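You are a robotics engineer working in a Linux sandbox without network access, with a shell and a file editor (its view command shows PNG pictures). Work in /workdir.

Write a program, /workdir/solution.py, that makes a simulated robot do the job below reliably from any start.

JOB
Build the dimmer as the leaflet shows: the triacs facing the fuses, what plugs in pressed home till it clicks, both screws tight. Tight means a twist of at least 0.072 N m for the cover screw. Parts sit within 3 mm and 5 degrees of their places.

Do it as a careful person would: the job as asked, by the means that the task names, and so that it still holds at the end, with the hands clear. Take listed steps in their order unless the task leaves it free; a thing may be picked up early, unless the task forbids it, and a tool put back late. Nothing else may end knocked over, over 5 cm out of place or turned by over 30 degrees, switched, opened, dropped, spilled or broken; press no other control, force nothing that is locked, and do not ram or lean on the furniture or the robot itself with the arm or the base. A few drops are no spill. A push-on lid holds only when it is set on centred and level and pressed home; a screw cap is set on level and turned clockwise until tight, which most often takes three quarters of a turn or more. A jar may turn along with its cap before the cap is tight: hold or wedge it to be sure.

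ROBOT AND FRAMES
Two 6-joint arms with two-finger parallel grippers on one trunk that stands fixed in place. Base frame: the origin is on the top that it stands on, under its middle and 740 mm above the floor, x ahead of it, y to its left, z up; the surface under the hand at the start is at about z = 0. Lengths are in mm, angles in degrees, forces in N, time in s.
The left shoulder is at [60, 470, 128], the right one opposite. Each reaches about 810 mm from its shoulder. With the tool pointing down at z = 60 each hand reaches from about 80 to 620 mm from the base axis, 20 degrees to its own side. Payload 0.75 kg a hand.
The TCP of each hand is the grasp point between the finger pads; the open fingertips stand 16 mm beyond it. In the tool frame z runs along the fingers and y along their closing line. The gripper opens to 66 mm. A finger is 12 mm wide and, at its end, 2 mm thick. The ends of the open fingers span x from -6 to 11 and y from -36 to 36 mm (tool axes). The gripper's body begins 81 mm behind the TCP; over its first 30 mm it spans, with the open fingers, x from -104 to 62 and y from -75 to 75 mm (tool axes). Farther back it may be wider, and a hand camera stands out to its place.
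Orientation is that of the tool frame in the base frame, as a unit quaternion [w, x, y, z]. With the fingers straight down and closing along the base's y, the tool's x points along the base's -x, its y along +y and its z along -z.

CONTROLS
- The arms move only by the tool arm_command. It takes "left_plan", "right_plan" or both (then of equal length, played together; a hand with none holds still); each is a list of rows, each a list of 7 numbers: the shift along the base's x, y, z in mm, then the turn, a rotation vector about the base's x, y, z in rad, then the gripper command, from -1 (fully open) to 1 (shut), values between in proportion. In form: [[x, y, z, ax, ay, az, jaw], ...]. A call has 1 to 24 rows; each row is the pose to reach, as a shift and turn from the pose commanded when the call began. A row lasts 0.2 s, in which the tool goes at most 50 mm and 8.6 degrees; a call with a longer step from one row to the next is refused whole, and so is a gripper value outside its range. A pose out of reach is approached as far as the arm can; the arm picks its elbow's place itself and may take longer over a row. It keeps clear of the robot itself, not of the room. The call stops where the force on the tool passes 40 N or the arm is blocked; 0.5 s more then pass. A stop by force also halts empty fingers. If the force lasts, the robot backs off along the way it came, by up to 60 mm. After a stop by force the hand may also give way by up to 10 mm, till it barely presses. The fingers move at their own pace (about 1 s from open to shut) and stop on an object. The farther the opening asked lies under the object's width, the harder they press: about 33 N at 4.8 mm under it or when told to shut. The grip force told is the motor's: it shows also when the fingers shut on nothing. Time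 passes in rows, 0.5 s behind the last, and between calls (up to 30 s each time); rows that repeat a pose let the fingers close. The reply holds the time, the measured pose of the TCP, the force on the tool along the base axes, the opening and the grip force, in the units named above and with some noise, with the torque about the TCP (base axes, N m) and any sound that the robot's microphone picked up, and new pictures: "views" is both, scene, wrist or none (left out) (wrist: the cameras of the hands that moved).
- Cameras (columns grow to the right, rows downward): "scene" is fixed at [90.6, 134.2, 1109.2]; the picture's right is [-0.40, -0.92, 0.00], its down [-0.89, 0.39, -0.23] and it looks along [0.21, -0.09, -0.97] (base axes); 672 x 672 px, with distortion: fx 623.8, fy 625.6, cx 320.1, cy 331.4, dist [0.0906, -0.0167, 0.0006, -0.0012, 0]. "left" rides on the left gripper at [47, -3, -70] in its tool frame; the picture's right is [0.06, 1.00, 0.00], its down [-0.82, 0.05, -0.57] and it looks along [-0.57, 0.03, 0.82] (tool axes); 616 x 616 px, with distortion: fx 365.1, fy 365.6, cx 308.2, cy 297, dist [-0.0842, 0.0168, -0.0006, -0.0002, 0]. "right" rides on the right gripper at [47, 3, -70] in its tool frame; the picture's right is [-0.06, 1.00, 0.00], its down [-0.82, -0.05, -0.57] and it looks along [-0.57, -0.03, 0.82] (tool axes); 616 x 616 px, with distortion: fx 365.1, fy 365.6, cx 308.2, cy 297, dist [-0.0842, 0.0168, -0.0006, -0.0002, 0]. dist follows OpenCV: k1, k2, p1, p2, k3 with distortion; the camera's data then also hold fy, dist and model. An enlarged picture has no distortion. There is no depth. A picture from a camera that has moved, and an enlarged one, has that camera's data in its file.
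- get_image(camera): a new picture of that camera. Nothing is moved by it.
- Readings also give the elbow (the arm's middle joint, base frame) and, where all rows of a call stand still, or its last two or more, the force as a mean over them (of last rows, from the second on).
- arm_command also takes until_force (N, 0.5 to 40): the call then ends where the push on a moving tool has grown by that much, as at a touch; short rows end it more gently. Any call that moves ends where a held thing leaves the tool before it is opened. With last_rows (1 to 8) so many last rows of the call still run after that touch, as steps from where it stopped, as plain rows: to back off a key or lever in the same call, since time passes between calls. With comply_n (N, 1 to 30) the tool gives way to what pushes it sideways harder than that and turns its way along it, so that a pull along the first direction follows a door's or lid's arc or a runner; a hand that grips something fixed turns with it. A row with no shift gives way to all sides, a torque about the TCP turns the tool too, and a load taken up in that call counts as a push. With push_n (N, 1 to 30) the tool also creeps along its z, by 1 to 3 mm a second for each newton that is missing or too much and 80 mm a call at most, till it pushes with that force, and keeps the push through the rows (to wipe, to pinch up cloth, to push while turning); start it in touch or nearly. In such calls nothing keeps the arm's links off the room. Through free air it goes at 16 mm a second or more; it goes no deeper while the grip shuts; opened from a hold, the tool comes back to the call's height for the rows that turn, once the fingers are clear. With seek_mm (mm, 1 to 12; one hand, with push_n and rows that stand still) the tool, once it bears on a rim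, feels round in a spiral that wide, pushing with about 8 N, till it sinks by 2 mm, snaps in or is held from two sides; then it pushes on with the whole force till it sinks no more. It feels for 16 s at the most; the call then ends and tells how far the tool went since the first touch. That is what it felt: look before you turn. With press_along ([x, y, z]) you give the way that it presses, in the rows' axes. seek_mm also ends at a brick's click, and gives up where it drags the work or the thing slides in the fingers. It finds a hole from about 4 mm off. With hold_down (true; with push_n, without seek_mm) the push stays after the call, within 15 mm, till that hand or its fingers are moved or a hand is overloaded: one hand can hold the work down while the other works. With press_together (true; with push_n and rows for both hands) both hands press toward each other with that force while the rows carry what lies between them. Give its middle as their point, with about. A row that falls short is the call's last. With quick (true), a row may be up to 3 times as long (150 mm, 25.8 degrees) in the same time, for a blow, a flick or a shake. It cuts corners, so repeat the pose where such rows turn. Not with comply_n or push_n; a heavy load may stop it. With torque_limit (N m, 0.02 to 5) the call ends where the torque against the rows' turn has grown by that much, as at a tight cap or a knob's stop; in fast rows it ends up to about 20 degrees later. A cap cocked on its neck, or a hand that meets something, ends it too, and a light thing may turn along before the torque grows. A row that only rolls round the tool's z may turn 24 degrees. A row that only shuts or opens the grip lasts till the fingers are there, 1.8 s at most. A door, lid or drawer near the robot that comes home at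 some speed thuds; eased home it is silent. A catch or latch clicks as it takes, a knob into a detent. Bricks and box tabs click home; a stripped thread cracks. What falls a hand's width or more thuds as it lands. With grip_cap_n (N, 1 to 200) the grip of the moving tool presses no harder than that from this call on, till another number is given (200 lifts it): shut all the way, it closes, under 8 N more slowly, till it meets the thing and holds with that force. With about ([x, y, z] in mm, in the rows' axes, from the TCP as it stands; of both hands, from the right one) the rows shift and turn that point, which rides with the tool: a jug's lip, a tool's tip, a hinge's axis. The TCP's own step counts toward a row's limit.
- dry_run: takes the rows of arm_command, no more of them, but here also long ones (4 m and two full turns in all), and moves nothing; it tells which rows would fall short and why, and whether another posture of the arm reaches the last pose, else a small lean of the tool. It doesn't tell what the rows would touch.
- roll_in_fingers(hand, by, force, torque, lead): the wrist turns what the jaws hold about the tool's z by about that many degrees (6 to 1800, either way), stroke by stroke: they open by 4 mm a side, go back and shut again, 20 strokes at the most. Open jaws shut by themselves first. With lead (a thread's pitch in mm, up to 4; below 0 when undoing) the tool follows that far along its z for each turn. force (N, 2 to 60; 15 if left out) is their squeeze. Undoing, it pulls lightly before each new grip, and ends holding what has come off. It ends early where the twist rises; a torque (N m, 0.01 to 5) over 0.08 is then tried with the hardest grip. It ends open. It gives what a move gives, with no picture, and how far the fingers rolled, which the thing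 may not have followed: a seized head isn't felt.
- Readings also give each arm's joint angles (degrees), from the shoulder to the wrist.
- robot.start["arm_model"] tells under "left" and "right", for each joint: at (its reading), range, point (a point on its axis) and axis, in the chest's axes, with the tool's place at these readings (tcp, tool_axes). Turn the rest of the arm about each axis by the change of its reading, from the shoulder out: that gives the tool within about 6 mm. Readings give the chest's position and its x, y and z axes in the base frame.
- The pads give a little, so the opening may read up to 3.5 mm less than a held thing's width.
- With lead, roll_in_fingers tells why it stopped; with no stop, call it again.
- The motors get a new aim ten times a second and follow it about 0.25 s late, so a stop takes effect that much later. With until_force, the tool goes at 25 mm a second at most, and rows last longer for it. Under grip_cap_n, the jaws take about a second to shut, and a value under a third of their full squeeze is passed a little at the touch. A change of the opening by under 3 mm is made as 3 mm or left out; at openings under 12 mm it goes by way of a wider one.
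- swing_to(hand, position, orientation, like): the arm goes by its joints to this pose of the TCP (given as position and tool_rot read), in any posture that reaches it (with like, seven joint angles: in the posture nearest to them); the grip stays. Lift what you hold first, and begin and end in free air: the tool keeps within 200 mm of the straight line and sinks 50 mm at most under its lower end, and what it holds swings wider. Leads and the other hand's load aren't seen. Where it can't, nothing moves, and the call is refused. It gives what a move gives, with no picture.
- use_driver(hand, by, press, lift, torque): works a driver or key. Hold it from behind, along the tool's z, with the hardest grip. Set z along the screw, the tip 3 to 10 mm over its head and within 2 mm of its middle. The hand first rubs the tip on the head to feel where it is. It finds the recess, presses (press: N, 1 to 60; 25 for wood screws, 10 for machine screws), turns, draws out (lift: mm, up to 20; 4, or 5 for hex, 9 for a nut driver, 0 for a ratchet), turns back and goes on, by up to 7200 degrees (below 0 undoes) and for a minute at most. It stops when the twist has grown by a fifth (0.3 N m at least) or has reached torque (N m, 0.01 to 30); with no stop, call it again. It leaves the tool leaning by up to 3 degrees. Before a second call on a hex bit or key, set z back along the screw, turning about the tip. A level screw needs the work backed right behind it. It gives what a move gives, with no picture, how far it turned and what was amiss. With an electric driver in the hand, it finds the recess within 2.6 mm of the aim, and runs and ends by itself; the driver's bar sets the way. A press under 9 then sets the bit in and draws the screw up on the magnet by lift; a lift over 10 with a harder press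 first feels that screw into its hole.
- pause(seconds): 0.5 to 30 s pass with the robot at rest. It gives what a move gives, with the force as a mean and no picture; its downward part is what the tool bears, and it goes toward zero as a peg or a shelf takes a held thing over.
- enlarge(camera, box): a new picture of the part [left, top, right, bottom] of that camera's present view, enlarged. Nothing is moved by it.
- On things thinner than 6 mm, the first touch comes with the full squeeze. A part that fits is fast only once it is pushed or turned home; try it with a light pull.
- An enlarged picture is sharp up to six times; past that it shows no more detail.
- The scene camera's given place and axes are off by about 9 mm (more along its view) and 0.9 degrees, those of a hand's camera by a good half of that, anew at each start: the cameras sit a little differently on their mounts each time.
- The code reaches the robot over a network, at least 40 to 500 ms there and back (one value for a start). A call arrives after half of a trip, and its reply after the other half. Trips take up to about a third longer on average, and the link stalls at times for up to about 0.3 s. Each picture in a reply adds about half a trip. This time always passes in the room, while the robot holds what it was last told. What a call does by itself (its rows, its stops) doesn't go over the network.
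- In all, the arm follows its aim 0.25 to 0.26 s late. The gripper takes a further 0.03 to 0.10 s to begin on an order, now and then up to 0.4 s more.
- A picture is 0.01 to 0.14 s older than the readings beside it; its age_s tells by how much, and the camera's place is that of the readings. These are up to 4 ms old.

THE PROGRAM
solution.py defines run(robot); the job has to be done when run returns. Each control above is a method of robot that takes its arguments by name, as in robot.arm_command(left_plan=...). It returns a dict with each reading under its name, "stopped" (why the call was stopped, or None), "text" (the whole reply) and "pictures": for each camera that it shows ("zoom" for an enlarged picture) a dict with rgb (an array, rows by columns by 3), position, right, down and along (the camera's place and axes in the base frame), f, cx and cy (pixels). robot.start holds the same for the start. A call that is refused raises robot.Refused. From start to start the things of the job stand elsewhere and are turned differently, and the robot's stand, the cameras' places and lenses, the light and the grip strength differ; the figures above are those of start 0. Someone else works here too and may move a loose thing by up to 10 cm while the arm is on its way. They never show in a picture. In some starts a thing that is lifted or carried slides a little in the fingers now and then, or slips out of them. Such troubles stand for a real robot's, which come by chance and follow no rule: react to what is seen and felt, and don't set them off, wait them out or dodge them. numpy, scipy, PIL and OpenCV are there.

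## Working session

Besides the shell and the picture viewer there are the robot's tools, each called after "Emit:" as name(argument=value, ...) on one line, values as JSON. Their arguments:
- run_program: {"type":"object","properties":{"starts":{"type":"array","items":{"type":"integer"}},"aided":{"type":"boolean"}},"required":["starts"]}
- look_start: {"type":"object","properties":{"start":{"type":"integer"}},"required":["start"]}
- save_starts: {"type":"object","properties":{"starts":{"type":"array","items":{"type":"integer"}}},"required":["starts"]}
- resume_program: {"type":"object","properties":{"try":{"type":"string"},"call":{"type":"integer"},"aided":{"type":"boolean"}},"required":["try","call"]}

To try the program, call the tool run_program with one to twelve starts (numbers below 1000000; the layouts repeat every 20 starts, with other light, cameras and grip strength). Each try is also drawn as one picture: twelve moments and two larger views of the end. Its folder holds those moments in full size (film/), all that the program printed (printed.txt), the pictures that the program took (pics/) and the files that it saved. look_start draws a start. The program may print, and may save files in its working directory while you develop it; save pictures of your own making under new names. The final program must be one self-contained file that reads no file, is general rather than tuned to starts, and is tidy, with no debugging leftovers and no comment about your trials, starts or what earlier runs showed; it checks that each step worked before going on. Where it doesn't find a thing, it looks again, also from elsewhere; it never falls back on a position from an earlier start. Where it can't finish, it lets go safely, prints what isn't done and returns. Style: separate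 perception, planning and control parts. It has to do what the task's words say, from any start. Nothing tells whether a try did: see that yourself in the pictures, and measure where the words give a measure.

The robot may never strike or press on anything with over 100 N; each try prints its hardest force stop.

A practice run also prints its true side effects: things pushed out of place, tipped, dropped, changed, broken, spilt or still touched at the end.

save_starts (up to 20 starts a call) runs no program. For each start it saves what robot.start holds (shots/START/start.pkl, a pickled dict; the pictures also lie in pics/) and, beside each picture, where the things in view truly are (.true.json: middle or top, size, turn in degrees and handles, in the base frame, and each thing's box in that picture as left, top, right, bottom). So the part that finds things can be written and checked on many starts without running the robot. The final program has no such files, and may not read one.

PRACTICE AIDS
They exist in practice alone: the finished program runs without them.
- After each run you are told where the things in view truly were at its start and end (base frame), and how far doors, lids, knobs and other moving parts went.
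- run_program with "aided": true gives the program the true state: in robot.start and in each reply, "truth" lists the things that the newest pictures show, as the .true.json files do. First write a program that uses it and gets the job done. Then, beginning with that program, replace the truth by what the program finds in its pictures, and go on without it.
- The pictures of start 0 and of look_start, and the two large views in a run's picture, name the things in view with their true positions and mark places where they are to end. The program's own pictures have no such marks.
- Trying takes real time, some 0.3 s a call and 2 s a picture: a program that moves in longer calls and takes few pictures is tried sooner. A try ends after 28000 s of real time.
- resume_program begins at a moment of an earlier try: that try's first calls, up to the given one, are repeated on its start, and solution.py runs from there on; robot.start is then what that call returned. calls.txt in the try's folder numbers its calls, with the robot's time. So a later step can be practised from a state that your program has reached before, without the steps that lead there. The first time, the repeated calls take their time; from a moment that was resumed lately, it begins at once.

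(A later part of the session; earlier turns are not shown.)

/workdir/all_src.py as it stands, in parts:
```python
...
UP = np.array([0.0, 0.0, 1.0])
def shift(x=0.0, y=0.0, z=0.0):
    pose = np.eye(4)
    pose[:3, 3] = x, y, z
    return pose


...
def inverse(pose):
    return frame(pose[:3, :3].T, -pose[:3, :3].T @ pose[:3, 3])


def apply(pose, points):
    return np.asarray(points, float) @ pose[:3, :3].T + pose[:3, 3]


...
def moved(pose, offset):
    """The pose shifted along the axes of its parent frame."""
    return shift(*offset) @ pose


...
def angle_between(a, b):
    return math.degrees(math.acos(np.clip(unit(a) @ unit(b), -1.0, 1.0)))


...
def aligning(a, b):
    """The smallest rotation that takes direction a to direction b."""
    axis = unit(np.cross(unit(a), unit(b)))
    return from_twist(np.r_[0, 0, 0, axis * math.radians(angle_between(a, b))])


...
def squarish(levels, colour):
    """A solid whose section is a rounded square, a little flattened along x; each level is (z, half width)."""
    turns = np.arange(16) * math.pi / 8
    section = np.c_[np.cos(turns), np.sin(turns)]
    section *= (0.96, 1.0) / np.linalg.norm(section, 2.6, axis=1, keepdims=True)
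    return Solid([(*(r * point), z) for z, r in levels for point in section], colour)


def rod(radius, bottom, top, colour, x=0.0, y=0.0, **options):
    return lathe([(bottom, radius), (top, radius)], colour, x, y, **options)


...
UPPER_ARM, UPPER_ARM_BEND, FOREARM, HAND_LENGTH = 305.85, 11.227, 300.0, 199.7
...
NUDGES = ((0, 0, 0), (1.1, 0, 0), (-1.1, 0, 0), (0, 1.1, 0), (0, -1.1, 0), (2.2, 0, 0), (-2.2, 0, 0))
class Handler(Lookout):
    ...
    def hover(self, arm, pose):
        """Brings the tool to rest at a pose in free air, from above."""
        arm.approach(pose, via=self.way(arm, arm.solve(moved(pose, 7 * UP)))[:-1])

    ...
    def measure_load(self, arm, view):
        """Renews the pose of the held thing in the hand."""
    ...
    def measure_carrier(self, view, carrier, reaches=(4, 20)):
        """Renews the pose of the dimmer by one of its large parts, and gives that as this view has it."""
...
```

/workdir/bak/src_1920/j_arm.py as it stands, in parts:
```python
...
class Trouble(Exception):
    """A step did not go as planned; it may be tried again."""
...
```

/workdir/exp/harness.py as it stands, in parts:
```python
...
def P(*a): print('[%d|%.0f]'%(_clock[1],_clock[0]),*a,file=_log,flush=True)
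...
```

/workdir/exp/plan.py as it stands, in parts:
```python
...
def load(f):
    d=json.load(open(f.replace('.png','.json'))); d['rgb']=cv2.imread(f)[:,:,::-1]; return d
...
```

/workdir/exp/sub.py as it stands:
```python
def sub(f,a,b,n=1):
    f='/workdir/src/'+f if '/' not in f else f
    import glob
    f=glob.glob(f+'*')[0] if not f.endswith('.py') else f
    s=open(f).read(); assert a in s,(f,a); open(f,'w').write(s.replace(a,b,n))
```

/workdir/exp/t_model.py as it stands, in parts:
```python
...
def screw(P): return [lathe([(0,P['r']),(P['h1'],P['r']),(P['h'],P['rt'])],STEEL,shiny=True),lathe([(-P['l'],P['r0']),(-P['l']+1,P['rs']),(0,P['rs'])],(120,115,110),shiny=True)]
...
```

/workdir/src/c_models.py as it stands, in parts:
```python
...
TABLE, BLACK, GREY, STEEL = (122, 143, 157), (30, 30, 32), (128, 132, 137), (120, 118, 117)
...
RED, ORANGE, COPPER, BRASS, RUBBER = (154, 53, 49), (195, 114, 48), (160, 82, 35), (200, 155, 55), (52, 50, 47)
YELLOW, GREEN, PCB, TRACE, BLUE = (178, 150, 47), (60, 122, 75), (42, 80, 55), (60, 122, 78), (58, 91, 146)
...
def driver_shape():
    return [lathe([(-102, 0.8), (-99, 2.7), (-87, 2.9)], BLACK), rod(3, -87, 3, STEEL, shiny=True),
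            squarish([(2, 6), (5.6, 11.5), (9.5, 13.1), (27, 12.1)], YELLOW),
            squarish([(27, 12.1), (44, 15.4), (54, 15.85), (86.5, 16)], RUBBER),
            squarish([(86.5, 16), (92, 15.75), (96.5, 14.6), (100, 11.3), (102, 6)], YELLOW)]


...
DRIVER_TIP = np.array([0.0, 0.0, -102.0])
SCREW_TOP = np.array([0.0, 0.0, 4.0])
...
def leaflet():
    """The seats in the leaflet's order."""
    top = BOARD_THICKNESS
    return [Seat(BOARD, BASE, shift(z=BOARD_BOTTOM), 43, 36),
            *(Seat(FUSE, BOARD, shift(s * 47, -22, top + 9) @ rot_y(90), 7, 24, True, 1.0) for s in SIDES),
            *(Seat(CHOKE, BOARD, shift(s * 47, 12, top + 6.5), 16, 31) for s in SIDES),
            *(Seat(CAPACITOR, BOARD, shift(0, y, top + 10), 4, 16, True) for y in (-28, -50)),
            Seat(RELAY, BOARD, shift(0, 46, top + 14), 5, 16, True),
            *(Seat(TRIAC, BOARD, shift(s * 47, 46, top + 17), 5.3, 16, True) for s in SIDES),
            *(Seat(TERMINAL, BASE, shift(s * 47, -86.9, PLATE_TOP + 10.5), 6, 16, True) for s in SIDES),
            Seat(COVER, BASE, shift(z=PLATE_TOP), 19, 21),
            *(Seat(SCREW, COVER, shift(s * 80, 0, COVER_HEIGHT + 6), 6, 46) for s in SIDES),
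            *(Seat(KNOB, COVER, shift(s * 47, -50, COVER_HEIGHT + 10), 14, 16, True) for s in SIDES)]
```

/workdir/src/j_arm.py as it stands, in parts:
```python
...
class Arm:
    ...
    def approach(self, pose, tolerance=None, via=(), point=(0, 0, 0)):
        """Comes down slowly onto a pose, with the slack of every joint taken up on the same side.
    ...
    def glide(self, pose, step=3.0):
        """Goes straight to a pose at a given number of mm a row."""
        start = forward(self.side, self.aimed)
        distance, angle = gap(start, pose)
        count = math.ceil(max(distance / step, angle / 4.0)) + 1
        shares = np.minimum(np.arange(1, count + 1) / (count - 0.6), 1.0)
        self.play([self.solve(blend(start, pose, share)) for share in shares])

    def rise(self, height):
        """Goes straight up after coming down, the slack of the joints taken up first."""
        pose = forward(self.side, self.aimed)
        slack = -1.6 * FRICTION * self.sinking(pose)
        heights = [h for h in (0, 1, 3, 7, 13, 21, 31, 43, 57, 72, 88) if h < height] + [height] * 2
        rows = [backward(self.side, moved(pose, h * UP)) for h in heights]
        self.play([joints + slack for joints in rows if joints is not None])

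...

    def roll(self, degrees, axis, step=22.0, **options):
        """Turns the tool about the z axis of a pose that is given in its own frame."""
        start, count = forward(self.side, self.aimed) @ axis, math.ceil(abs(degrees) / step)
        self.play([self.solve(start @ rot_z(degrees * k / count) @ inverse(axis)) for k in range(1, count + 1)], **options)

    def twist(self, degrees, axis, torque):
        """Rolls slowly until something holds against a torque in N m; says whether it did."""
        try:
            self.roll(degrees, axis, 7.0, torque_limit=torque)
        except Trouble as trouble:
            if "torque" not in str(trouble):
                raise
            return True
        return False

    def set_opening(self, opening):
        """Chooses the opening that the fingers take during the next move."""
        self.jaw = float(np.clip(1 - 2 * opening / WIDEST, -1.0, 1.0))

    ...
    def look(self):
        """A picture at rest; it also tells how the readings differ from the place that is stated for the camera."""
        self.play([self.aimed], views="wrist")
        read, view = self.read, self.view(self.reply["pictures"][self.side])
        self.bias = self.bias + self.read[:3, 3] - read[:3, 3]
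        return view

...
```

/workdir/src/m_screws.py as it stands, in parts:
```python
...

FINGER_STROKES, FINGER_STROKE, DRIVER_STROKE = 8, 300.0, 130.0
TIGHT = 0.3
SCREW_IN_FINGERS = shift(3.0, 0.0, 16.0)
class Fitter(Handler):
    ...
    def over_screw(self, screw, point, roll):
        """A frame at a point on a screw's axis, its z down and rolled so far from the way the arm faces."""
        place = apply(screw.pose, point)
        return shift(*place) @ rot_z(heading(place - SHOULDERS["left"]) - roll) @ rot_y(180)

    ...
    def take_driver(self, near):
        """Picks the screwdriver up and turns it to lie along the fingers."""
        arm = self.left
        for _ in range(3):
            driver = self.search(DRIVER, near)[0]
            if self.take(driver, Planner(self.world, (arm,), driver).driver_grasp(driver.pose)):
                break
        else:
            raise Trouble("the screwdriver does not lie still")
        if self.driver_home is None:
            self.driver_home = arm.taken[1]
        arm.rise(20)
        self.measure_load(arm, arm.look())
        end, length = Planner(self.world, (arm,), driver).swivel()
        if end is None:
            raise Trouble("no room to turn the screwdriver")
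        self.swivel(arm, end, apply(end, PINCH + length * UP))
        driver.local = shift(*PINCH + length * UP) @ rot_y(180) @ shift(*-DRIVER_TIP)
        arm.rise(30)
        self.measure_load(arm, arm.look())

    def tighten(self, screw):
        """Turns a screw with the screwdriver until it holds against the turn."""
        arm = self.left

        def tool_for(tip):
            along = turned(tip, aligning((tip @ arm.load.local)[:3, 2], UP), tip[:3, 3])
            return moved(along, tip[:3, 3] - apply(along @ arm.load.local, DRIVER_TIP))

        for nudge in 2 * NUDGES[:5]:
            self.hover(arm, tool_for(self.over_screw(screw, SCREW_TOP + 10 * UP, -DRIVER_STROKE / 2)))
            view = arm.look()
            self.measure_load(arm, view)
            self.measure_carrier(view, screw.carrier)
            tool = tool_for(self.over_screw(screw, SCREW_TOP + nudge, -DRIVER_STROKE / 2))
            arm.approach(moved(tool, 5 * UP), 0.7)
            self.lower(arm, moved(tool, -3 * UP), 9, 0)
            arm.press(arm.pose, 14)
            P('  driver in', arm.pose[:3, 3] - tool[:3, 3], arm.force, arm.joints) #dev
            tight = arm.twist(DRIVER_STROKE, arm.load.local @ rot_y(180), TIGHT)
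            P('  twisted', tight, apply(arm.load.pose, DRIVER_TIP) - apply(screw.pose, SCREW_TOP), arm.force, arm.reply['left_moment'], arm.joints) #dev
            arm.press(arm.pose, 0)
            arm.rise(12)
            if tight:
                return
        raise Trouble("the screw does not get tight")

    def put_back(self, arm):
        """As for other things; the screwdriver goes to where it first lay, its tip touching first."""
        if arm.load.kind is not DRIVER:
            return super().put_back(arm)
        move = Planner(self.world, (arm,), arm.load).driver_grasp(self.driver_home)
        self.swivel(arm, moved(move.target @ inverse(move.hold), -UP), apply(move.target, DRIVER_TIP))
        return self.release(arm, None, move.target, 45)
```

```bash
cd /workdir && cat > /tmp/e.py <<'E'
from sub import sub
sub('c_','squarish([(2, 6), (5.6, 11.5), (9.5, 13.1), (27, 12.1)], YELLOW)','squarish([(2, 5.6), (5.6, 10.8), (9.5, 12.5), (27, 12)], YELLOW)')
sub('c_','squarish([(27, 12.1), (44, 15.4), (54, 15.85), (86.5, 16)], RUBBER)','squarish([(27, 12), (44, 15.15), (54, 15.65), (86.5, 16)], RUBBER)')
sub('c_','(-87, 2.9)], BLACK), rod(3, -87','(-84, 2.9)], BLACK), rod(3, -84')
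s=open('/workdir/src/m_screws.py').read()
a=s.index('    def tighten'); b=s.index('    def put_back')
s=s[:a]+'''    def spindle(self, arm):
        """The screwdriver's tip in the tool's frame, its z in line with the wrist: a roll about that spares the arm."""
        tip = apply(arm.load.local, DRIVER_TIP) + TIP_UNSEEN
        if angle_between(arm.load.local[:3, 2], -UP) > 9:
            raise Trouble("the screwdriver is askew in the fingers")
        return shift(*tip) @ aligning(UP, tip + HAND_LENGTH * UP)

    def tighten(self, screw):
        """Turns a screw with the screwdriver until it holds against the turn."""
        arm = self.left
        for nudge in 2 * NUDGES[:5]:
            self.hover(arm, self.over_screw(screw, SCREW_TOP + 22 * UP, -DRIVER_STROKE / 2) @ inverse(self.spindle(arm)))
            view = arm.look()
            self.measure_load(arm, view)
            self.measure_carrier(view, screw.carrier)
            spindle = self.spindle(arm)
            tool = self.over_screw(screw, SCREW_TOP + nudge, -DRIVER_STROKE / 2) @ inverse(spindle)
            arm.approach(moved(tool, 6 * UP), 0.8, point=spindle[:3, 3])
            arm.glide(moved(tool, -13 * UP), 1.5)
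            P('  driver in', spindle[:3, 3], apply(arm.pose, spindle[:3, 3]) - apply(screw.pose, SCREW_TOP), arm.force, arm.joints) #dev
            tight = arm.twist(DRIVER_STROKE, spindle, TIGHT)
            P('  twisted', tight, apply(arm.pose, spindle[:3, 3]) - apply(screw.pose, SCREW_TOP), arm.force, arm.reply['left_moment'], arm.joints) #dev
            arm.aim = arm.read
            arm.roll(-3.0, spindle)
            P('  unwound', arm.force, arm.reply['left_moment']) #dev
            arm.rise(24)
            P('  out', arm.force, arm.reply['left_moment']) #dev
            if tight:
                return
        raise Trouble("the screw does not get tight")

'''+s[b:]
s=s.replace('''        arm.rise(20)
        self.measure_load(arm, arm.look())
        end, length''','''        arm.rise(20)
        end, length''')
s=s.replace('8, 300.0, 130.0','8, 300.0, 200.0').replace('TIGHT = 0.3','TIGHT = 0.2\nTIP_UNSEEN = np.array([-1.8, 0.0, 2.5])')
open('/workdir/src/m_screws.py','w').write(s)
s=open('/workdir/src/j_arm.py').read()
a=s.index('    def twist'); b=s.index('    def set_opening')
s=s[:a]+'''    def twist(self, degrees, axis, torque):
        """Rolls slowly until something holds against a torque in N m; says whether it did."""
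        for _ in range(round(degrees / 50)):
            with contextlib.suppress(Trouble):
                self.roll(50, axis, 3.5, torque_limit=torque)
            P('    twist', self.reply['stopped'], self.reply[self.side + "_moment"], self.force, self.joints, apply(self.pose, axis[:3, 3])) #dev
            if self.reply[self.side + "_moment"][2] > torque or "torque" in str(self.reply["stopped"]):
                return True
        return False

'''+s[b:]
open('/workdir/src/j_arm.py','w').write(s)
E
./py /tmp/e.py; ./res 046_start0 705 "18,19,20,21,22"
```

```text
(no output)
```

Emit:
resume_program(try="046_start0", call=705)

```text
start 0: the program ran to its end; ended at 1931 s after 115 calls; force stops 0; side effects: none; picture: runs/049_start0/film.png
truly, at the start (base frame, mm): dimmer board middle [445.0, -14.0, 31.0], turned 86.0 degrees; ring choke middle [222.0, 264.0, 7.0], turned -60.0 degrees; ring choke middle [210.0, 330.0, 7.0], turned -109.0 degrees; dimmer cover middle [462.0, 466.0, 41.0], turned -88.0 degrees; cartridge fuse middle [310.0, 454.0, 11.0], turned -84.0 degrees; triac module middle [217.0, 506.0, 9.0], turned -43.0 degrees; yellow capacitor middle [203.0, 120.0, 6.0], turned 137.0 degrees; terminal block middle [150.0, 230.0, 7.0], turned 82.0 degrees; black knob middle [282.0, -33.0, 9.0], turned 52.0 degrees; cover screw middle [398.0, 347.0, 3.0], turned 127.0 degrees; cartridge fuse middle [354.0, 459.0, 11.0], turned -84.0 degrees; triac module middle [329.0, 383.0, 9.0], turned -122.0 degrees; yellow capacitor middle [495.0, 327.0, 6.0], turned -44.0 degrees; terminal block middle [126.0, 61.0, 7.0], turned -120.0 degrees; black knob middle [299.0, 58.0, 9.0], turned -83.0 degrees; cover screw middle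 [484.0, 275.0, 3.0], turned 21.0 degrees
truly, at the end (base frame, mm): dimmer cover middle [370.0, 215.0, 48.0], turned -90.0 degrees; terminal block middle [283.0, 262.0, 19.0], turned -90.0 degrees; black knob middle [321.0, 167.0, 73.0], turned 75.0 degrees; cover screw middle [370.0, 135.0, 57.0], turned -126.0 degrees; terminal block middle [283.0, 168.0, 19.0], turned 90.0 degrees; black knob middle [320.0, 261.0, 73.0], turned -140.0 degrees; cover screw middle [370.0, 295.0, 57.0], turned -172.0 degrees; triac test rig middle [375.0, -500.0, 30.0], turned -90.0 degrees; fuse rest middle [331.0, 458.0, 5.0], turned -83.0 degrees; green plug middle [280.0, -343.0, 6.0], turned -90.0 degrees; green lead middle [378.0, -324.0, 3.0]; green plug middle [280.0, -305.0, 6.0], turned -90.0 degrees; blue plug middle [280.0, -266.0, 6.0], turned -90.0 degrees; scrap tray middle [235.0, 695.0, 11.0], turned -90.0 degrees; blue lead middle [378.0, -247.0, 3.0]; blue plug middle [280.0, -228.0, 6.0], turned -90.0 degrees
The dimmer is built.
```

```bash
cd /workdir && ./lg 049 | head -150
```

```text
[705|0] STEP 18 tighten the screw
[710|1656] measure screwdriver 0.59 134 0.85 [-0.61 0.05 -0.68] [1.13 2.96 -0.27]
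[713|1665] at grasp [-0.67 -0.21 -0.58 0.08 -0.12 -0.18] [0.6 -0.8 3.1]
[714|1666] gripped 32.3 32 33.0
[718|1683] swivelled [1.19 -1.84 2.5] [-0.3 1.9 5.1] 31.0
[720|1686] held screwdriver 0.8 219 [1.91 -0.19 -2.44 -1.57 -1.27 1.11] 31.0
[723|1694] held screwdriver 0.83 225 [-0.05 -0. -0. -0.16 0.06 1.26] 31.0
[723|1694] carrier cover 0.99 491 [0.45 -0.27 0.15 -0.01 -0.01 -0.03]
[725|1701] driver in [-0.15 4.97 185.12] [0.19 0.14 -1.74] [-1. -0.8 15.1] [-31. -3.32 90.26 0.26 90.93 -99.81]
[726|1705] twist None [0.28, -0.02, -0.04] [-4.3 3.4 7.8] [-29.77 -3.29 90.25 -1.45 91.11 -48.99] [361.63 290.09 62.17]
[727|1707] arm_command stopped in row 7 (left hand): the torque grew by the amount asked; the commanded pose is now the measured one
[727|1707] twist stopped in row 7 (left hand): the torque grew by the amount asked; the commanded pose is now the measured one [-0.09, 0.1, -0.04] [1.4 -0.9 1.3] [-29.29 -2.75 89.71 -2.08 91.69 -34.34
[727|1707] twisted True [0.09 -0.22 -2.27] [1.4 -0.9 1.3] [-0.09, 0.1, -0.04] [-29.29 -2.75 89.71 -2.08 91.69 -34.34]
[728|1708] unwound [1.4 -0.5 -0.5] [-0.11, 0.03, -0.03]
[729|1711] out [-6.1 2.7 -4.7] [-0.13, -0.1, 0.0]
[729|1711] CHECKPOINT 729
[729|1711] STEP 19 tighten the screw
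[731|1717] held screwdriver 0.82 218 [-0.03 -0.03 -0.12 -0.33 0.15 0.13] 31.0
[731|1717] carrier cover 0.77 185 [-0.12 0.05 -0.13 -0.32 0.17 -0.01]
[733|1724] driver in [0.27 5.91 184.97] [0.15 0.81 -2.87] [4.3 -6.1 10.2] [-48.62 18.13 62.03 0.37 97.87 -100.16]
[734|1725] arm_command stopped in row 3 (left hand): the torque grew by the amount asked; the commanded pose is now the measured one
[734|1725] twist stopped in row 3 (left hand): the torque grew by the amount asked; the commanded pose is now the measured one [-0.12, -0.06, 0.0] [-0.7 1.6 -2.1] [-48.6 18.02 62.21 0.29 97.68 -98.92]
[734|1725] twisted True [0.23 0.32 -2.88] [-0.7 1.6 -2.1] [-0.12, -0.06, 0.0] [-48.6 18.02 62.21 0.29 97.68 -98.92]
[735|1726] unwound [-2.7 3.3 -3.7] [-0.23, -0.07, -0.01]
[736|1728] out [-5.8 7.3 -5.6] [-0.17, -0.07, -0.03]
[736|1728] CHECKPOINT 736
[736|1728] STEP 20 put the screwdriver back
[739|1742] swivelled [0.48 -1.07 4.25] [0.6 0.6 3.4] 31.0
[743|1752] driver lies 0.0 0.00011459029153797541
[743|1752] CHECKPOINT 743
[743|1752] STEP 21 fit the knob
[743|1752] MOVE left knob [287.8 54.34 8.99] cost 0 lean 0 0 True
[746|1763] measure knob 0.76 115 0.76 [0.1 0. -0.] [0.04 -0.85 -1.21]
[749|1772] at grasp [-0.36 0.66 0.9 0.06 -0.09 0.13] [-0.3 -0.5 3.2]
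[750|1773] gripped 23.5 24.6 33.1
[754|1782] held knob 0.68 140 [0.02 -0.02 0.55 0.3 0.35 0.] 23.5
[754|1782] carrier cover 0.74 297 [0.38 0.59 -0.07 0.14 0.08 0.05]
[756|1787] lowered 9.0 [0.16 0.04 8.89] [-1. -0.4 2.9]
[757|1790] lowered -0.8 [0.01 -0. 3.05] [-2.1 1.4 17.1]
[759|1793] held knob 0.68 141 [-0.12 0.01 0.15 0.04 -0.06 -0.] 23.5
[759|1793] carrier cover 0.73 284 [-0.06 0.03 0.18 0.21 0.07 0.01]
[761|1798] lowered 9.0 [0.31 0.51 9.41] [-0.6 0.6 2.8]
[762|1800] lowered -0.8 [-0.03 0.67 2.77] [-1.2 1.2 14.2]
[764|1803] held knob 0.68 140 [-0.03 -0. 0.05 0.01 -0.04 -0.] 23.5
[764|1803] carrier cover 0.74 292 [0.08 -0.03 0.01 0.18 0.09 -0.04]
[766|1808] lowered 9.0 [-0.49 -0.68 9.53] [1. -1.5 2.4]
[767|1810] lowered -0.8 [-0.04 -0.94 2.91] [-1.4 -0.5 14.1]
[769|1814] held knob 0.7 145 [-0.04 0.01 0.03 -0.04 -0.04 -0.] 23.5
[769|1814] carrier cover 0.73 291 [-0.01 0.07 0.27 0.17 0.08 0.01]
[772|1821] lowered 9.0 [-1.01 0.15 8.61] [-0.9 -0.6 3.5]
[773|1823] lowered -0.8 [-0.67 0.11 2.6] [-5.3 3.2 18.8]
[774|1825] pressed 12 [-0.19 0.02 -0.12] [-0.87 0.69 17.44]
[775|1827] arm_command heard: snap
[775|1827] pressed 20 [-0.49 0.02 -1.] [-3.35 1.74 20.04]
[778|1833] CHECKPOINT 778
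[778|1833] STEP 22 fit the knob
[778|1833] MOVE left knob [270.74 -37.09 8.99] cost 1 lean 0 0 True
[781|1841] measure knob 0.74 123 0.86 [-0.05 -0.08 0.] [-0.23 0.43 -1.36]
[785|1852] at grasp [0.55 -0.57 0.31 -0.14 -0.12 0.15] [0.3 -0.8 1.9]
[786|1853] gripped 23.5 24.6 32.8
[789|1862] held knob 0.66 132 [-0.4 -0.02 0.43 -0.09 0.29 -0.] 23.5
[789|1862] carrier cover 0.7 157 [-0.42 -0.02 0.16 0.23 -0.05 0.02]
[792|1870] lowered 9.0 [0.18 -0.01 8.24] [-1. 0.9 3.8]
[793|1872] lowered -0.8 [0.22 0.03 2.82] [-3.2 2.2 13.9]
[795|1875] held knob 0.7 139 [-0.14 0. 0.18 -0.02 -0.05 0.] 23.5
[795|1875] carrier cover 0.69 138 [0.33 -0.02 0.16 0.14 -0.07 -0.01]
[797|1880] lowered 9.0 [-0.16 0.91 8.22] [0.2 0.3 3.3]
[798|1882] lowered -0.8 [-0.12 0.75 2.71] [-2.5 3.5 14.5]
[800|1885] held knob 0.68 137 [-0.08 0.01 0.08 -0.02 -0.11 0.] 23.5
[800|1885] carrier cover 0.7 138 [0.26 0.1 0.27 0.13 -0.11 -0.01]
[803|1893] lowered 9.0 [-0.24 -1.11 9.95] [-0.6 -0.1 3.3]
[804|1895] lowered -0.8 [0. -0.78 2.95] [-1.5 -0.4 13.]
[806|1898] held knob 0.67 134 [-0.02 0. 0.02 0.02 0.01 -0.] 23.5
[806|1898] carrier cover 0.72 151 [-0.21 -0.08 0.05 0.17 -0.06 0.03]
[809|1906] lowered 9.0 [-1.28 -0.29 8.89] [-1.1 0.3 3.1]
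[810|1908] lowered -0.8 [-1.43 -0.55 2.57] [-3.8 2.9 13.8]
[811|1910] pressed 12 [-0.1 -0.02 -0.18] [0.4 -1.6 16.14]
[812|1912] arm_command heard: snap
[812|1912] pressed 20 [-0.3 0.18 -1.18] [0.79 -2. 22.22]
[815|1918] CHECKPOINT 815
[820|1931] END rss 203 cpu 8
```

```bash
cd /workdir && cat > /tmp/e.py <<'E'
from sub import sub
s=open('/workdir/src/j_arm.py').read()
a=s.index('    def twist'); b=s.index('    def set_opening')
s=s[:a]+'''    def twist(self, degrees, axis, torque):
        """Rolls in small steps until something holds against a torque in N m; says whether it did."""
        felt = 0.0
        while degrees > 0 and felt < torque:
            step = 8.0 if felt < torque / 3 else 3.0
            self.roll(step, axis, 4.0)
            degrees, felt = degrees - step, self.reply[self.side + "_moment"][2]
            P('    twist', degrees, felt, self.force, apply(self.pose, axis[:3, 3])) #dev
        return felt >= torque

'''+s[b:]
open('/workdir/src/j_arm.py','w').write(s)
sub('j_','def roll(self, degrees, axis, step=22.0, **options):','def roll(self, degrees, axis, step=22.0):')
sub('j_','for k in range(1, count + 1)], **options)','for k in range(1, count + 1)])')
sub('m_','TIGHT = 0.2','TIGHT = 0.28')
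sub('m_','''            arm.aim = arm.read
            arm.roll(-3.0, spindle)
            P('  unwound', arm.force, arm.reply['left_moment']) #dev
''','''            arm.unwind(spindle)
''')
sub('j_','''    def set_opening''','''    def unwind(self, axis):
        """Rolls back until nothing holds against the roll any more."""
        for _ in range(8):
            if self.reply[self.side + "_moment"][2] > 0.02:
                self.roll(-2.5, axis)
                P('    unwind', self.reply[self.side + "_moment"][2]) #dev

    def set_opening''')
sub('c_','COVER_HEIGHT + 10), 14, 16, True)','COVER_HEIGHT + 12), 12, 16, True)')
E
./py /tmp/e.py; cp -r src bak/src_0100; ./res - 0 ""; cat cfg.json; free -m
```

```text
{"seats":[]}
               total        used        free      shared  buff/cache   available
Mem:            3984         360        3660          13         176        3624
Swap:              0           0           0
```

Emit:
run_program(starts=[101,102,103,104,105,106,107,108,109,110])

```text
start 101: the program ran to its end; ended at 2224 s after 949 calls; force stops 0; side effects: none; picture: runs/050_start101/film.png
truly, at the start (base frame, mm): dimmer board middle [496.0, -35.0, 31.0], turned -100.0 degrees; ring choke middle [362.0, 445.0, 7.0], turned 19.0 degrees; ring choke middle [200.0, 325.0, 7.0], turned -94.0 degrees; dimmer cover middle [471.0, 458.0, 41.0], turned -93.0 degrees; cartridge fuse middle [195.0, 506.0, 11.0], turned -90.0 degrees; triac module middle [195.0, 418.0, 9.0], turned -17.0 degrees; yellow capacitor middle [293.0, -78.0, 6.0], turned -26.0 degrees; terminal block middle [273.0, 24.0, 7.0], turned 66.0 degrees; black knob middle [192.0, 196.0, 9.0], turned -23.0 degrees; cover screw middle [383.0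, 74.0, 3.0], turned 28.0 degrees; cartridge fuse middle [239.0, 506.0, 11.0], turned -90.0 degrees; triac module middle [192.0, 266.0, 9.0], turned -40.0 degrees; yellow capacitor middle [68.0, -76.0, 6.0], turned 10.0 degrees; terminal block middle [226.0, 100.0, 7.0], turned -112.0 degrees; black knob middle [373.0, -8.0, 9.0], turned -11.0 degrees; cover screw middle [467.0, 306.0, 3.0], turned 156.0 degrees
truly, at the end (base frame, mm): dimmer cover middle [370.0, 215.0, 48.0], turned -90.0 degrees; terminal block middle [283.0, 262.0, 19.0], turned -90.0 degrees; black knob middle [320.0, 263.0, 73.0], turned 135.0 degrees; cover screw middle [370.0, 295.0, 57.0], turned 120.0 degrees; terminal block middle [283.0, 168.0, 19.0], turned -90.0 degrees; black knob middle [320.0, 169.0, 73.0], turned -10.0 degrees; cover screw middle [370.0, 135.0, 57.0], turned 111.0 degrees; triac test rig middle [375.0, -500.0, 30.0], turned -90.0 degrees; fuse rest middle [247.0, 513.0, 5.0], turned -90.0 degrees; green plug middle [280.0, -343.0, 6.0], turned -90.0 degrees; green lead middle [378.0, -324.0, 3.0]; green plug middle [280.0, -305.0, 6.0], turned -90.0 degrees; blue plug middle [280.0, -266.0, 6.0], turned -90.0 degrees; blue lead middle [378.0, -247.0, 3.0]; scrap tray middle [235.0, 695.0, 11.0], turned -90.0 degrees; blue plug middle [280.0, -228.0, 6.0], turned -90.0 degrees
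Trying again to 9 fit the triac: the triac does not go in.
The dimmer is built.

start 102: the program ran to its end; ended at 1949 s after 864 calls; force stops 0; side effects: dim driver is still touched; dim driver does not stay where it was left; picture: runs/050_start102/film.png
truly, at the start (base frame, mm): dimmer board middle [476.0, -68.0, 31.0], turned -104.0 degrees; ring choke middle [373.0, 377.0, 7.0], turned -168.0 degrees; ring choke middle [389.0, 462.0, 7.0], turned 20.0 degrees; dimmer cover middle [495.0, 397.0, 41.0], turned -90.0 degrees; cartridge fuse middle [190.0, 463.0, 11.0], turned -125.0 degrees; triac module middle [157.0, 138.0, 9.0], turned 73.0 degrees; yellow capacitor middle [176.0, 43.0, 6.0], turned -86.0 degrees; terminal block middle [226.0, 154.0, 7.0], turned -49.0 degrees; black knob middle [338.0, -20.0, 9.0], turned 170.0 degrees; cover screw middle [301.0, -10.0, 3.0], turned 30.0 degrees; cartridge fuse middle [226.0, 438.0, 11.0], turned -125.0 degrees; triac module middle [240.0, 26.0, 9.0], turned -113.0 degrees; yellow capacitor middle [196.0, 221.0, 6.0], turned 4.0 degrees; terminal block middle [224.0, 94.0, 7.0], turned 31.0 degrees; black knob middle [151.0, -96.0, 9.0], turned 164.0 degrees; cover screw middle [369.0, 303.0, 3.0], turned -147.0 degrees
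truly, at the end (base frame, mm): dimmer board middle [370.0, 166.0, 47.0], turned -90.0 degrees; dimmer cover middle [371.0, 165.0, 48.0], turned -90.0 degrees; terminal block middle [283.0, 118.0, 19.0], turned -90.0 degrees; black knob middle [338.0, -20.0, 9.0], turned 170.0 degrees; cover screw middle [370.0, 85.0, 57.0], turned 123.0 degrees; terminal block middle [283.0, 212.0, 19.0], turned -90.0 degrees; black knob middle [151.0, -96.0, 9.0], turned 164.0 degrees; cross screwdriver middle [374.0, 84.0, 183.0], turned 28.0 degrees; dimmer chassis middle [356.0, 165.0, 29.0], turned -90.0 degrees; triac test rig middle [375.0, -550.0, 30.0], turned -90.0 degrees; screw rack middle [497.0, 165.0, 6.0], turned -90.0 degrees; green plug middle [280.0, -393.0, 6.0], turned -90.0 degrees; green lead middle [378.0, -374.0, 3.0]; green plug middle [280.0, -355.0, 6.0], turned -90.0 degrees; blue plug middle [280.0, -316.0, 6.0], turned -90.0 degrees; blue lead middle [378.0, -297.0, 3.0]
Trying again to 1 fit the board: no free way.
Trying again to 1 fit the board: no free way.
Trying again to 19 tighten the screw: no free way.
Trying again to 20 put the screwdriver back: no free way.
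While getting clear: no free way.
Trying again to 20 put the screwdriver back: no free way.
While getting clear: no free way.
Trying again to 20 put the screwdriver back: no free way.
While getting clear: no free way.
Trying again to 20 put the screwdriver back: no free way.
While getting clear: no free way.
Trying again to 20 put the screwdriver back: no free way.
While getting clear: no free way.
Trying again to 20 put the screwdriver back: no free way.
While getting clear: no free way.
Trying again to 20 put the screwdriver back: no free way.
While getting clear: no free way.
Trying again to 20 put the screwdriver back: no free way.
While getting clear: no free way.
Not done: 20 put the screwdriver back, 21 fit the knob, 22 fit the knob.

start 103: the program ran to its end; ended at 2074 s after 866 calls; force stops 0; side effects: none; picture: runs/050_start103/film.png
truly, at the start (base frame, mm): dimmer board middle [433.0, 9.0, 31.0], turned -180.0 degrees; ring choke middle [226.0, 225.0, 7.0], turned 87.0 degrees; ring choke middle [266.0, 361.0, 7.0], turned -111.0 degrees; dimmer cover middle [495.0, 447.0, 41.0], turned -90.0 degrees; cartridge fuse middle [285.0, 494.0, 11.0], turned -69.0 degrees; triac module middle [329.0, 433.0, 9.0], turned -58.0 degrees; yellow capacitor middle [238.0, 306.0, 6.0], turned 85.0 degrees; terminal block middle [143.0, 153.0, 7.0], turned -36.0 degrees; black knob middle [120.0, 49.0, 9.0], turned -82.0 degrees; cover screw middle [200.0, 163.0, 3.0], turned 167.0 degrees; cartridge fuse middle [326.0, 510.0, 11.0], turned -69.0 degrees; triac module middle [268.0, 425.0, 9.0], turned -147.0 degrees; yellow capacitor middle [270.0, 6.0, 6.0], turned -47.0 degrees; terminal block middle [351.0, -111.0, 7.0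], turned 24.0 degrees; black knob middle [217.0, 115.0, 9.0], turned 84.0 degrees; cover screw middle [514.0, -144.0, 3.0], turned -41.0 degrees
truly, at the end (base frame, mm): dimmer board middle [370.0, 216.0, 47.0], turned -90.0 degrees; dimmer cover middle [369.0, 215.0, 48.0], turned -90.0 degrees; terminal block middle [282.0, 262.0, 19.0], turned -90.0 degrees; black knob middle [320.0, 169.0, 73.0], turned -109.0 degrees; cover screw middle [370.0, 136.0, 57.0], turned -59.0 degrees; terminal block middle [283.0, 168.0, 19.0], turned -90.0 degrees; black knob middle [319.0, 263.0, 73.0], turned -139.0 degrees; cover screw middle [369.0, 296.0, 57.0], turned -73.0 degrees; triac test rig middle [375.0, -500.0, 30.0], turned -90.0 degrees; fuse rest middle [304.0, 502.0, 5.0], turned -69.0 degrees; green plug middle [280.0, -343.0, 6.0], turned -90.0 degrees; green lead middle [378.0, -324.0, 3.0]; green plug middle [280.0, -305.0, 6.0], turned -90.0 degrees; red thumb nut middle [403.0, 730.0, 51.0], turned -90.0 degrees; blue plug middle [280.0, -266.0, 6.0], turned -90.0 degrees; scrap tray middle [235.0, 695.0, 11.0], turned -90.0 degrees
Trying again to 5 fit the choke: the choke is not where it was.
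Trying again to 10 fit the triac: the triac does not go in.
Trying again to 13 fit the cover: stopped in row 7 (left hand): the held thing left the tool; the commanded pose is now the measured one.
The dimmer is built.

start 104: the program ran to its end; ended at 1699 s after 742 calls; force stops 0; side effects: none; picture: runs/050_start104/film.png
truly, at the start (base frame, mm): dimmer board middle [490.0, -27.0, 31.0], turned -92.0 degrees; ring choke middle [312.0, 409.0, 7.0], turned -157.0 degrees; ring choke middle [234.0, 271.0, 7.0], turned -6.0 degrees; dimmer cover middle [518.0, 476.0, 41.0], turned -88.0 degrees; cartridge fuse middle [365.0, 434.0, 11.0], turned -106.0 degrees; triac module middle [210.0, 510.0, 9.0], turned 180.0 degrees; yellow capacitor middle [162.0, 250.0, 6.0], turned -131.0 degrees; terminal block middle [343.0, -74.0, 7.0], turned -97.0 degrees; black knob middle [370.0, -13.0, 9.0], turned 127.0 degrees; cover screw middle [498.0, 319.0, 3.0], turned 18.0 degrees; cartridge fuse middle [407.0, 422.0, 11.0], turned -106.0 degrees; triac module middle [252.0, 71.0, 9.0], turned -115.0 degrees; yellow capacitor middle [89.0, -21.0, 6.0], turned -113.0 degrees; terminal block middle [289.0, -20.0, 7.0], turned -45.0 degrees; black knob middle [482.0, 110.0, 9.0], turned 12.0 degrees; cover screw middle [341.0, 53.0, 3.0], turned -132.0 degrees
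truly, at the end (base frame, mm): dimmer board middle [370.0, 215.0, 47.0], turned -90.0 degrees; dimmer cover middle [370.0, 215.0, 49.0], turned -90.0 degrees; terminal block middle [283.0, 168.0, 19.0], turned -90.0 degrees; black knob middle [370.0, -13.0, 9.0], turned 127.0 degrees; cover screw middle [351.0, 297.0, 65.0], turned -59.0 degrees; terminal block middle [283.0, 262.0, 19.0], turned -90.0 degrees; black knob middle [482.0, 110.0, 9.0], turned 12.0 degrees; cover screw middle [364.0, 295.0, 64.0], turned -84.0 degrees; triac test rig middle [375.0, -500.0, 30.0], turned -90.0 degrees; fuse rest middle [386.0, 429.0, 5.0], turned -106.0 degrees; green plug middle [280.0, -343.0, 6.0], turned -90.0 degrees; green lead middle [378.0, -324.0, 3.0]; green plug middle [280.0, -305.0, 6.0], turned -90.0 degrees; red thumb nut middle [403.0, 730.0, 51.0], turned -90.0 degrees; blue plug middle [280.0, -266.0, 6.0], turned -90.0 degrees; blue lead middle [378.0, -247.0, 3.0]
Trying again to 14 fit the screw: no free way.
While getting clear: no free way.
Trying again to 14 fit the screw: the screw does not sit right.
Trying again to 14 fit the screw: the screw is not where it was.
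Trying again to 14 fit the screw: the screw does not sit right.
Trying again to 14 fit the screw: the screw is not where it was.
Trying again to 14 fit the screw: the screw is not to be found.
Trying again to 14 fit the screw: there is no way to take the screw.
Trying again to 14 fit the screw: the screw is not to be found.
Not done: 14 fit the screw, 15 fit the screw, 16 run the screw down, 17 run the screw down, 18 tighten the screw, 19 tighten the screw, 20 put the screwdriver back, 21 fit the knob, 22 fit the knob.

start 105: the program ran to its end; ended at 1984 s after 874 calls; force stops 0; side effects: none; picture: runs/050_start105/film.png
truly, at the start (base frame, mm): dimmer board middle [489.0, -50.0, 31.0], turned -89.0 degrees; ring choke middle [132.0, 279.0, 7.0], turned -9.0 degrees; ring choke middle [328.0, 466.0, 7.0], turned 137.0 degrees; dimmer cover middle [501.0, 438.0, 41.0], turned -89.0 degrees; cartridge fuse middle [317.0, 534.0, 11.0], turned -86.0 degrees; triac module middle [301.0, 363.0, 9.0], turned 68.0 degrees; yellow capacitor middle [349.0, 60.0, 6.0], turned -6.0 degrees; terminal block middle [225.0, 221.0, 7.0], turned 123.0 degrees; black knob middle [269.0, 78.0, 9.0], turned 175.0 degrees; cover screw middle [491.0, 124.0, 3.0], turned -99.0 degrees; cartridge fuse middle [361.0, 537.0, 11.0], turned -86.0 degrees; triac module middle [232.0, 382.0, 9.0], turned 103.0 degrees; yellow capacitor middle [193.0, 155.0, 6.0], turned 45.0 degrees; terminal block middle [331.0, -106.0, 7.0], turned -35.0 degrees; black knob middle [104.0, 39.0, 9.0], turned -165.0 degrees; cover screw middle [392.0, -10.0, 3.0], turned 30.0 degrees
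truly, at the end (base frame, mm): dimmer board middle [370.0, 216.0, 47.0], turned -90.0 degrees; dimmer cover middle [370.0, 215.0, 48.0], turned -90.0 degrees; terminal block middle [283.0, 168.0, 19.0], turned -90.0 degrees; black knob middle [321.0, 168.0, 73.0], turned -26.0 degrees; cover screw middle [370.0, 295.0, 57.0], turned 176.0 degrees; terminal block middle [283.0, 262.0, 19.0], turned -90.0 degrees; black knob middle [320.0, 262.0, 73.0], turned 62.0 degrees; cover screw middle [370.0, 135.0, 57.0], turned 89.0 degrees; triac test rig middle [375.0, -500.0, 30.0], turned -90.0 degrees; fuse rest middle [339.0, 535.0, 5.0], turned -86.0 degrees; green plug middle [280.0, -343.0, 6.0], turned -90.0 degrees; green lead middle [378.0, -324.0, 3.0]; green plug middle [280.0, -305.0, 6.0], turned -90.0 degrees; red thumb nut middle [403.0, 730.0, 51.0], turned -90.0 degrees; blue plug middle [280.0, -266.0, 6.0], turned -90.0 degrees; blue lead middle [378.0, -247.0, 3.0]
Trying again to 1 fit the board: no free way.
Trying again to 15 fit the screw: stopped in row 3 (left hand): the held thing left the tool; the commanded pose is now the measured one.
The dimmer is built.

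start 106: the program ran to its end; ended at 2014 s after 808 calls; force stops 0; side effects: none; picture: runs/050_start106/film.png
truly, at the start (base frame, mm): dimmer board middle [476.0, -38.0, 31.0], turned -2.0 degrees; ring choke middle [216.0, 250.0, 7.0], turned 174.0 degrees; ring choke middle [195.0, 458.0, 7.0], turned 51.0 degrees; dimmer cover middle [491.0, 442.0, 41.0], turned -93.0 degrees; cartridge fuse middle [300.0, 421.0, 11.0], turned -107.0 degrees; triac module middle [330.0, 552.0, 9.0], turned -21.0 degrees; yellow capacitor middle [119.0, 135.0, 6.0], turned -152.0 degrees; terminal block middle [412.0, 62.0, 7.0], turned -120.0 degrees; black knob middle [171.0, 214.0, 9.0], turned 107.0 degrees; cover screw middle [368.0, 347.0, 3.0], turned -161.0 degrees; cartridge fuse middle [342.0, 408.0, 11.0], turned -107.0 degrees; triac module middle [281.0, 50.0, 9.0], turned -38.0 degrees; yellow capacitor middle [201.0, -137.0, 6.0], turned 145.0 degrees; terminal block middle [279.0, -57.0, 7.0], turned 47.0 degrees; black knob middle [221.0, -79.0, 9.0], turned 79.0 degrees; cover screw middle [310.0, 353.0, 3.0], turned 110.0 degrees
truly, at the end (base frame, mm): dimmer cover middle [369.0, 216.0, 48.0], turned -90.0 degrees; terminal block middle [282.0, 169.0, 19.0], turned -90.0 degrees; black knob middle [319.0, 169.0, 73.0], turned 85.0 degrees; cover screw middle [368.0, 297.0, 57.0], turned 160.0 degrees; terminal block middle [281.0, 263.0, 19.0], turned -90.0 degrees; black knob middle [318.0, 263.0, 73.0], turned -91.0 degrees; cover screw middle [369.0, 137.0, 57.0], turned -154.0 degrees; triac test rig middle [375.0, -500.0, 30.0], turned -90.0 degrees; fuse rest middle [319.0, 415.0, 5.0], turned -106.0 degrees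; green plug middle [280.0, -343.0, 6.0], turned -90.0 degrees; green lead middle [378.0, -324.0, 3.0]; green plug middle [280.0, -305.0, 6.0], turned -90.0 degrees; red thumb nut middle [403.0, 730.0, 51.0], turned -90.0 degrees; blue plug middle [280.0, -266.0, 6.0], turned -90.0 degrees; scrap tray middle [235.0, 695.0, 11.0], turned -90.0 degrees; blue lead middle [378.0, -247.0, 3.0]
Trying again to 8 fit the relay: the arm fell short.
The dimmer is built.

start 107: the program ran to its end; ended at 1772 s after 801 calls; force stops 0; side effects: none; picture: runs/050_start107/film.png
truly, at the start (base frame, mm): dimmer board middle [378.0, -62.0, 31.0], turned 141.0 degrees; ring choke middle [267.0, 353.0, 7.0], turned 79.0 degrees; ring choke middle [317.0, 314.0, 7.0], turned 57.0 degrees; dimmer cover middle [447.0, 412.0, 41.0], turned -93.0 degrees; cartridge fuse middle [250.0, 417.0, 11.0], turned -53.0 degrees; triac module middle [89.0, 309.0, 9.0], turned -45.0 degrees; yellow capacitor middle [175.0, 108.0, 6.0], turned -98.0 degrees; terminal block middle [125.0, 111.0, 7.0], turned -137.0 degrees; black knob middle [146.0, 176.0, 9.0], turned 110.0 degrees; cover screw middle [195.0, 160.0, 3.0], turned 63.0 degrees; cartridge fuse middle [285.0, 444.0, 11.0], turned -53.0 degrees; triac module middle [438.0, 270.0, 9.0], turned -90.0 degrees; yellow capacitor middle [256.0, 301.0, 6.0], turned 102.0 degrees; terminal block middle [134.0, 63.0, 7.0], turned 17.0 degrees; black knob middle [153.0, -35.0, 9.0], turned -179.0 degrees; cover screw middle [438.0, 84.0, 3.0], turned 99.0 degrees
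truly, at the end (base frame, mm): dimmer board middle [321.0, 165.0, 47.0], turned -90.0 degrees; dimmer cover middle [320.0, 165.0, 48.0], turned -90.0 degrees; terminal block middle [233.0, 212.0, 19.0], turned -90.0 degrees; black knob middle [270.0, 212.0, 73.0], turned 16.0 degrees; cover screw middle [320.0, 245.0, 57.0], turned 161.0 degrees; terminal block middle [233.0, 118.0, 19.0], turned -90.0 degrees; black knob middle [271.0, 118.0, 73.0], turned 44.0 degrees; cover screw middle [320.0, 85.0, 57.0], turned 128.0 degrees; triac test rig middle [325.0, -550.0, 30.0], turned -90.0 degrees; fuse rest middle [268.0, 430.0, 5.0], turned -54.0 degrees; green lead middle [328.0, -374.0, 3.0]; green plug middle [230.0, -393.0, 6.0], turned -90.0 degrees; red thumb nut middle [353.0, 680.0, 51.0], turned -90.0 degrees; green plug middle [230.0, -355.0, 6.0], turned -90.0 degrees; blue lead middle [328.0, -297.0, 3.0]; blue plug middle [230.0, -316.0, 6.0], turned -90.0 degrees
Trying again to 19 tighten the screw: no free way.
The dimmer is built.

start 108: the program ran to its end; ended at 2132 s after 981 calls; force stops 0; side effects: none; picture: runs/050_start108/film.png
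truly, at the start (base frame, mm): dimmer board middle [490.0, -33.0, 31.0], turned -80.0 degrees; ring choke middle [292.0, 419.0, 7.0], turned -27.0 degrees; ring choke middle [243.0, 347.0, 7.0], turned -150.0 degrees; dimmer cover middle [495.0, 462.0, 41.0], turned -97.0 degrees; cartridge fuse middle [298.0, 494.0, 11.0], turned -77.0 degrees; triac module middle [128.0, 274.0, 9.0], turned -95.0 degrees; yellow capacitor middle [273.0, 0.0, 6.0], turned -44.0 degrees; terminal block middle [306.0, -60.0, 7.0], turned -141.0 degrees; black knob middle [379.0, -74.0, 9.0], turned 20.0 degrees; cover screw middle [182.0, 264.0, 3.0], turned -161.0 degrees; cartridge fuse middle [341.0, 504.0, 11.0], turned -77.0 degrees; triac module middle [193.0, 213.0, 9.0], turned -141.0 degrees; yellow capacitor middle [376.0, 33.0, 6.0], turned 74.0 degrees; terminal block middle [160.0, 140.0, 7.0], turned 160.0 degrees; black knob middle [206.0, 31.0, 9.0], turned 111.0 degrees; cover screw middle [248.0, 114.0, 3.0], turned 53.0 degrees
truly, at the end (base frame, mm): dimmer board middle [370.0, 215.0, 47.0], turned -90.0 degrees; dimmer cover middle [370.0, 215.0, 48.0], turned -90.0 degrees; terminal block middle [282.0, 262.0, 19.0], turned -90.0 degrees; black knob middle [320.0, 261.0, 73.0], turned -69.0 degrees; cover screw middle [370.0, 135.0, 57.0], turned -175.0 degrees; terminal block middle [283.0, 168.0, 19.0], turned -90.0 degrees; black knob middle [320.0, 167.0, 73.0], turned 37.0 degrees; cover screw middle [369.0, 295.0, 57.0], turned 173.0 degrees; triac test rig middle [375.0, -500.0, 30.0], turned -90.0 degrees; fuse rest middle [320.0, 499.0, 5.0], turned -77.0 degrees; green plug middle [280.0, -343.0, 6.0], turned -90.0 degrees; green lead middle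 [378.0, -324.0, 3.0]; green plug middle [280.0, -305.0, 6.0], turned -90.0 degrees; red thumb nut middle [403.0, 730.0, 51.0], turned -90.0 degrees; blue plug middle [280.0, -266.0, 6.0], turned -90.0 degrees; blue lead middle [378.0, -247.0, 3.0]
Trying again to 4 fit the choke: the choke is not in the hand as it should be.
Trying again to 8 fit the relay: there is no way to take the relay.
Trying again to 8 fit the relay: there is no way to take the relay.
Trying again to 8 fit the relay: the relay is not to be found.
Trying again to 13 fit the cover: the cover is not in the hand as it should be.
Trying again to 13 fit the cover: the cover is not where it was.
The dimmer is built.

start 109: the program ran to its end; ended at 1943 s after 803 calls; force stops 0; side effects: none; picture: runs/050_start109/film.png
truly, at the start (base frame, mm): dimmer board middle [465.0, -19.0, 31.0], turned -70.0 degrees; ring choke middle [202.0, 412.0, 7.0], turned 0.0 degrees; ring choke middle [199.0, 180.0, 7.0], turned -111.0 degrees; dimmer cover middle [487.0, 443.0, 41.0], turned -93.0 degrees; triac module middle [169.0, 247.0, 9.0], turned 111.0 degrees; yellow capacitor middle [480.0, 145.0, 6.0], turned -84.0 degrees; terminal block middle [321.0, 42.0, 7.0], turned -45.0 degrees; black knob middle [154.0, 66.0, 9.0], turned 138.0 degrees; cover screw middle [251.0, 387.0, 3.0], turned 180.0 degrees; cartridge fuse middle [224.0, 518.0, 11.0], turned -70.0 degrees; triac module middle [353.0, 499.0, 9.0], turned -154.0 degrees; yellow capacitor middle [217.0, 81.0, 6.0], turned 134.0 degrees; terminal block middle [138.0, -25.0, 7.0], turned 139.0 degrees; black knob middle [228.0, -36.0, 9.0], turned -50.0 degrees; cover screw middle [504.0, 303.0, 3.0],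 turned 36.0 degrees; orange relay middle [291.0, 434.0, 10.0], turned 75.0 degrees
truly, at the end (base frame, mm): dimmer cover middle [370.0, 215.0, 48.0], turned -90.0 degrees; terminal block middle [283.0, 169.0, 19.0], turned -90.0 degrees; black knob middle [320.0, 169.0, 73.0], turned -61.0 degrees; cover screw middle [371.0, 295.0, 57.0], turned 43.0 degrees; terminal block middle [283.0, 263.0, 19.0], turned -91.0 degrees; black knob middle [321.0, 263.0, 73.0], turned -7.0 degrees; cover screw middle [370.0, 135.0, 57.0], turned -63.0 degrees; triac test rig middle [375.0, -500.0, 30.0], turned -90.0 degrees; fuse rest middle [235.0, 519.0, 5.0], turned -70.0 degrees; green plug middle [280.0, -343.0, 6.0], turned -90.0 degrees; green lead middle [378.0, -324.0, 3.0]; green plug middle [280.0, -305.0, 6.0], turned -90.0 degrees; blue plug middle [280.0, -266.0, 6.0], turned -90.0 degrees; red thumb nut middle [403.0, 730.0, 51.0], turned -90.0 degrees; blue lead middle [378.0, -247.0, 3.0]; dimmer chassis middle [356.0, 215.0, 29.0], turned -90.0 degrees
The dimmer is built.

start 110: the program ran to its end; ended at 1954 s after 876 calls; force stops 0; side effects: none; picture: runs/050_start110/film.png
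truly, at the start (base frame, mm): dimmer board middle [452.0, -46.0, 31.0], turned -86.0 degrees; ring choke middle [352.0, 435.0, 7.0], turned -148.0 degrees; ring choke middle [235.0, 312.0, 7.0], turned 60.0 degrees; dimmer cover middle [491.0, 445.0, 41.0], turned -94.0 degrees; cartridge fuse middle [301.0, 489.0, 11.0], turned -74.0 degrees; triac module middle [149.0, 305.0, 9.0], turned -77.0 degrees; yellow capacitor middle [179.0, 9.0, 6.0], turned 174.0 degrees; terminal block middle [294.0, 75.0, 7.0], turned -59.0 degrees; black knob middle [316.0, 1.0, 9.0], turned 162.0 degrees; cover screw middle [380.0, 353.0, 3.0], turned 25.0 degrees; cartridge fuse middle [344.0, 501.0, 11.0], turned -74.0 degrees; triac module middle [250.0, 483.0, 9.0], turned -1.0 degrees; yellow capacitor middle [592.0, 3.0, 6.0], turned -40.0 degrees; terminal block middle [502.0, 99.0, 7.0], turned -70.0 degrees; black knob middle [111.0, -116.0, 9.0], turned 32.0 degrees; cover screw middle [166.0, 118.0, 3.0], turned 104.0 degrees
truly, at the end (base frame, mm): dimmer cover middle [370.0, 215.0, 48.0], turned -90.0 degrees; terminal block middle [283.0, 262.0, 19.0], turned -91.0 degrees; black knob middle [320.0, 263.0, 73.0], turned 21.0 degrees; cover screw middle [370.0, 295.0, 57.0], turned 169.0 degrees; terminal block middle [283.0, 168.0, 19.0], turned -90.0 degrees; black knob middle [320.0, 169.0, 73.0], turned 159.0 degrees; cover screw middle [370.0, 135.0, 57.0], turned 169.0 degrees; triac test rig middle [375.0, -500.0, 30.0], turned -90.0 degrees; fuse rest middle [323.0, 495.0, 5.0], turned -75.0 degrees; green plug middle [280.0, -343.0, 6.0], turned -90.0 degrees; green lead middle [378.0, -324.0, 3.0]; green plug middle [280.0, -305.0, 6.0], turned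 -90.0 degrees; blue plug middle [280.0, -266.0, 6.0], turned -90.0 degrees; blue lead middle [378.0, -247.0, 3.0]; blue plug middle [280.0, -228.0, 6.0], turned -90.0 degrees; dimmer chassis middle [356.0, 215.0, 29.0], turned -90.0 degrees
Trying again to 18 tighten the screw: stopped in row 6 (left hand): the held thing left the tool; the commanded pose is now the measured one.
The dimmer is built.
```

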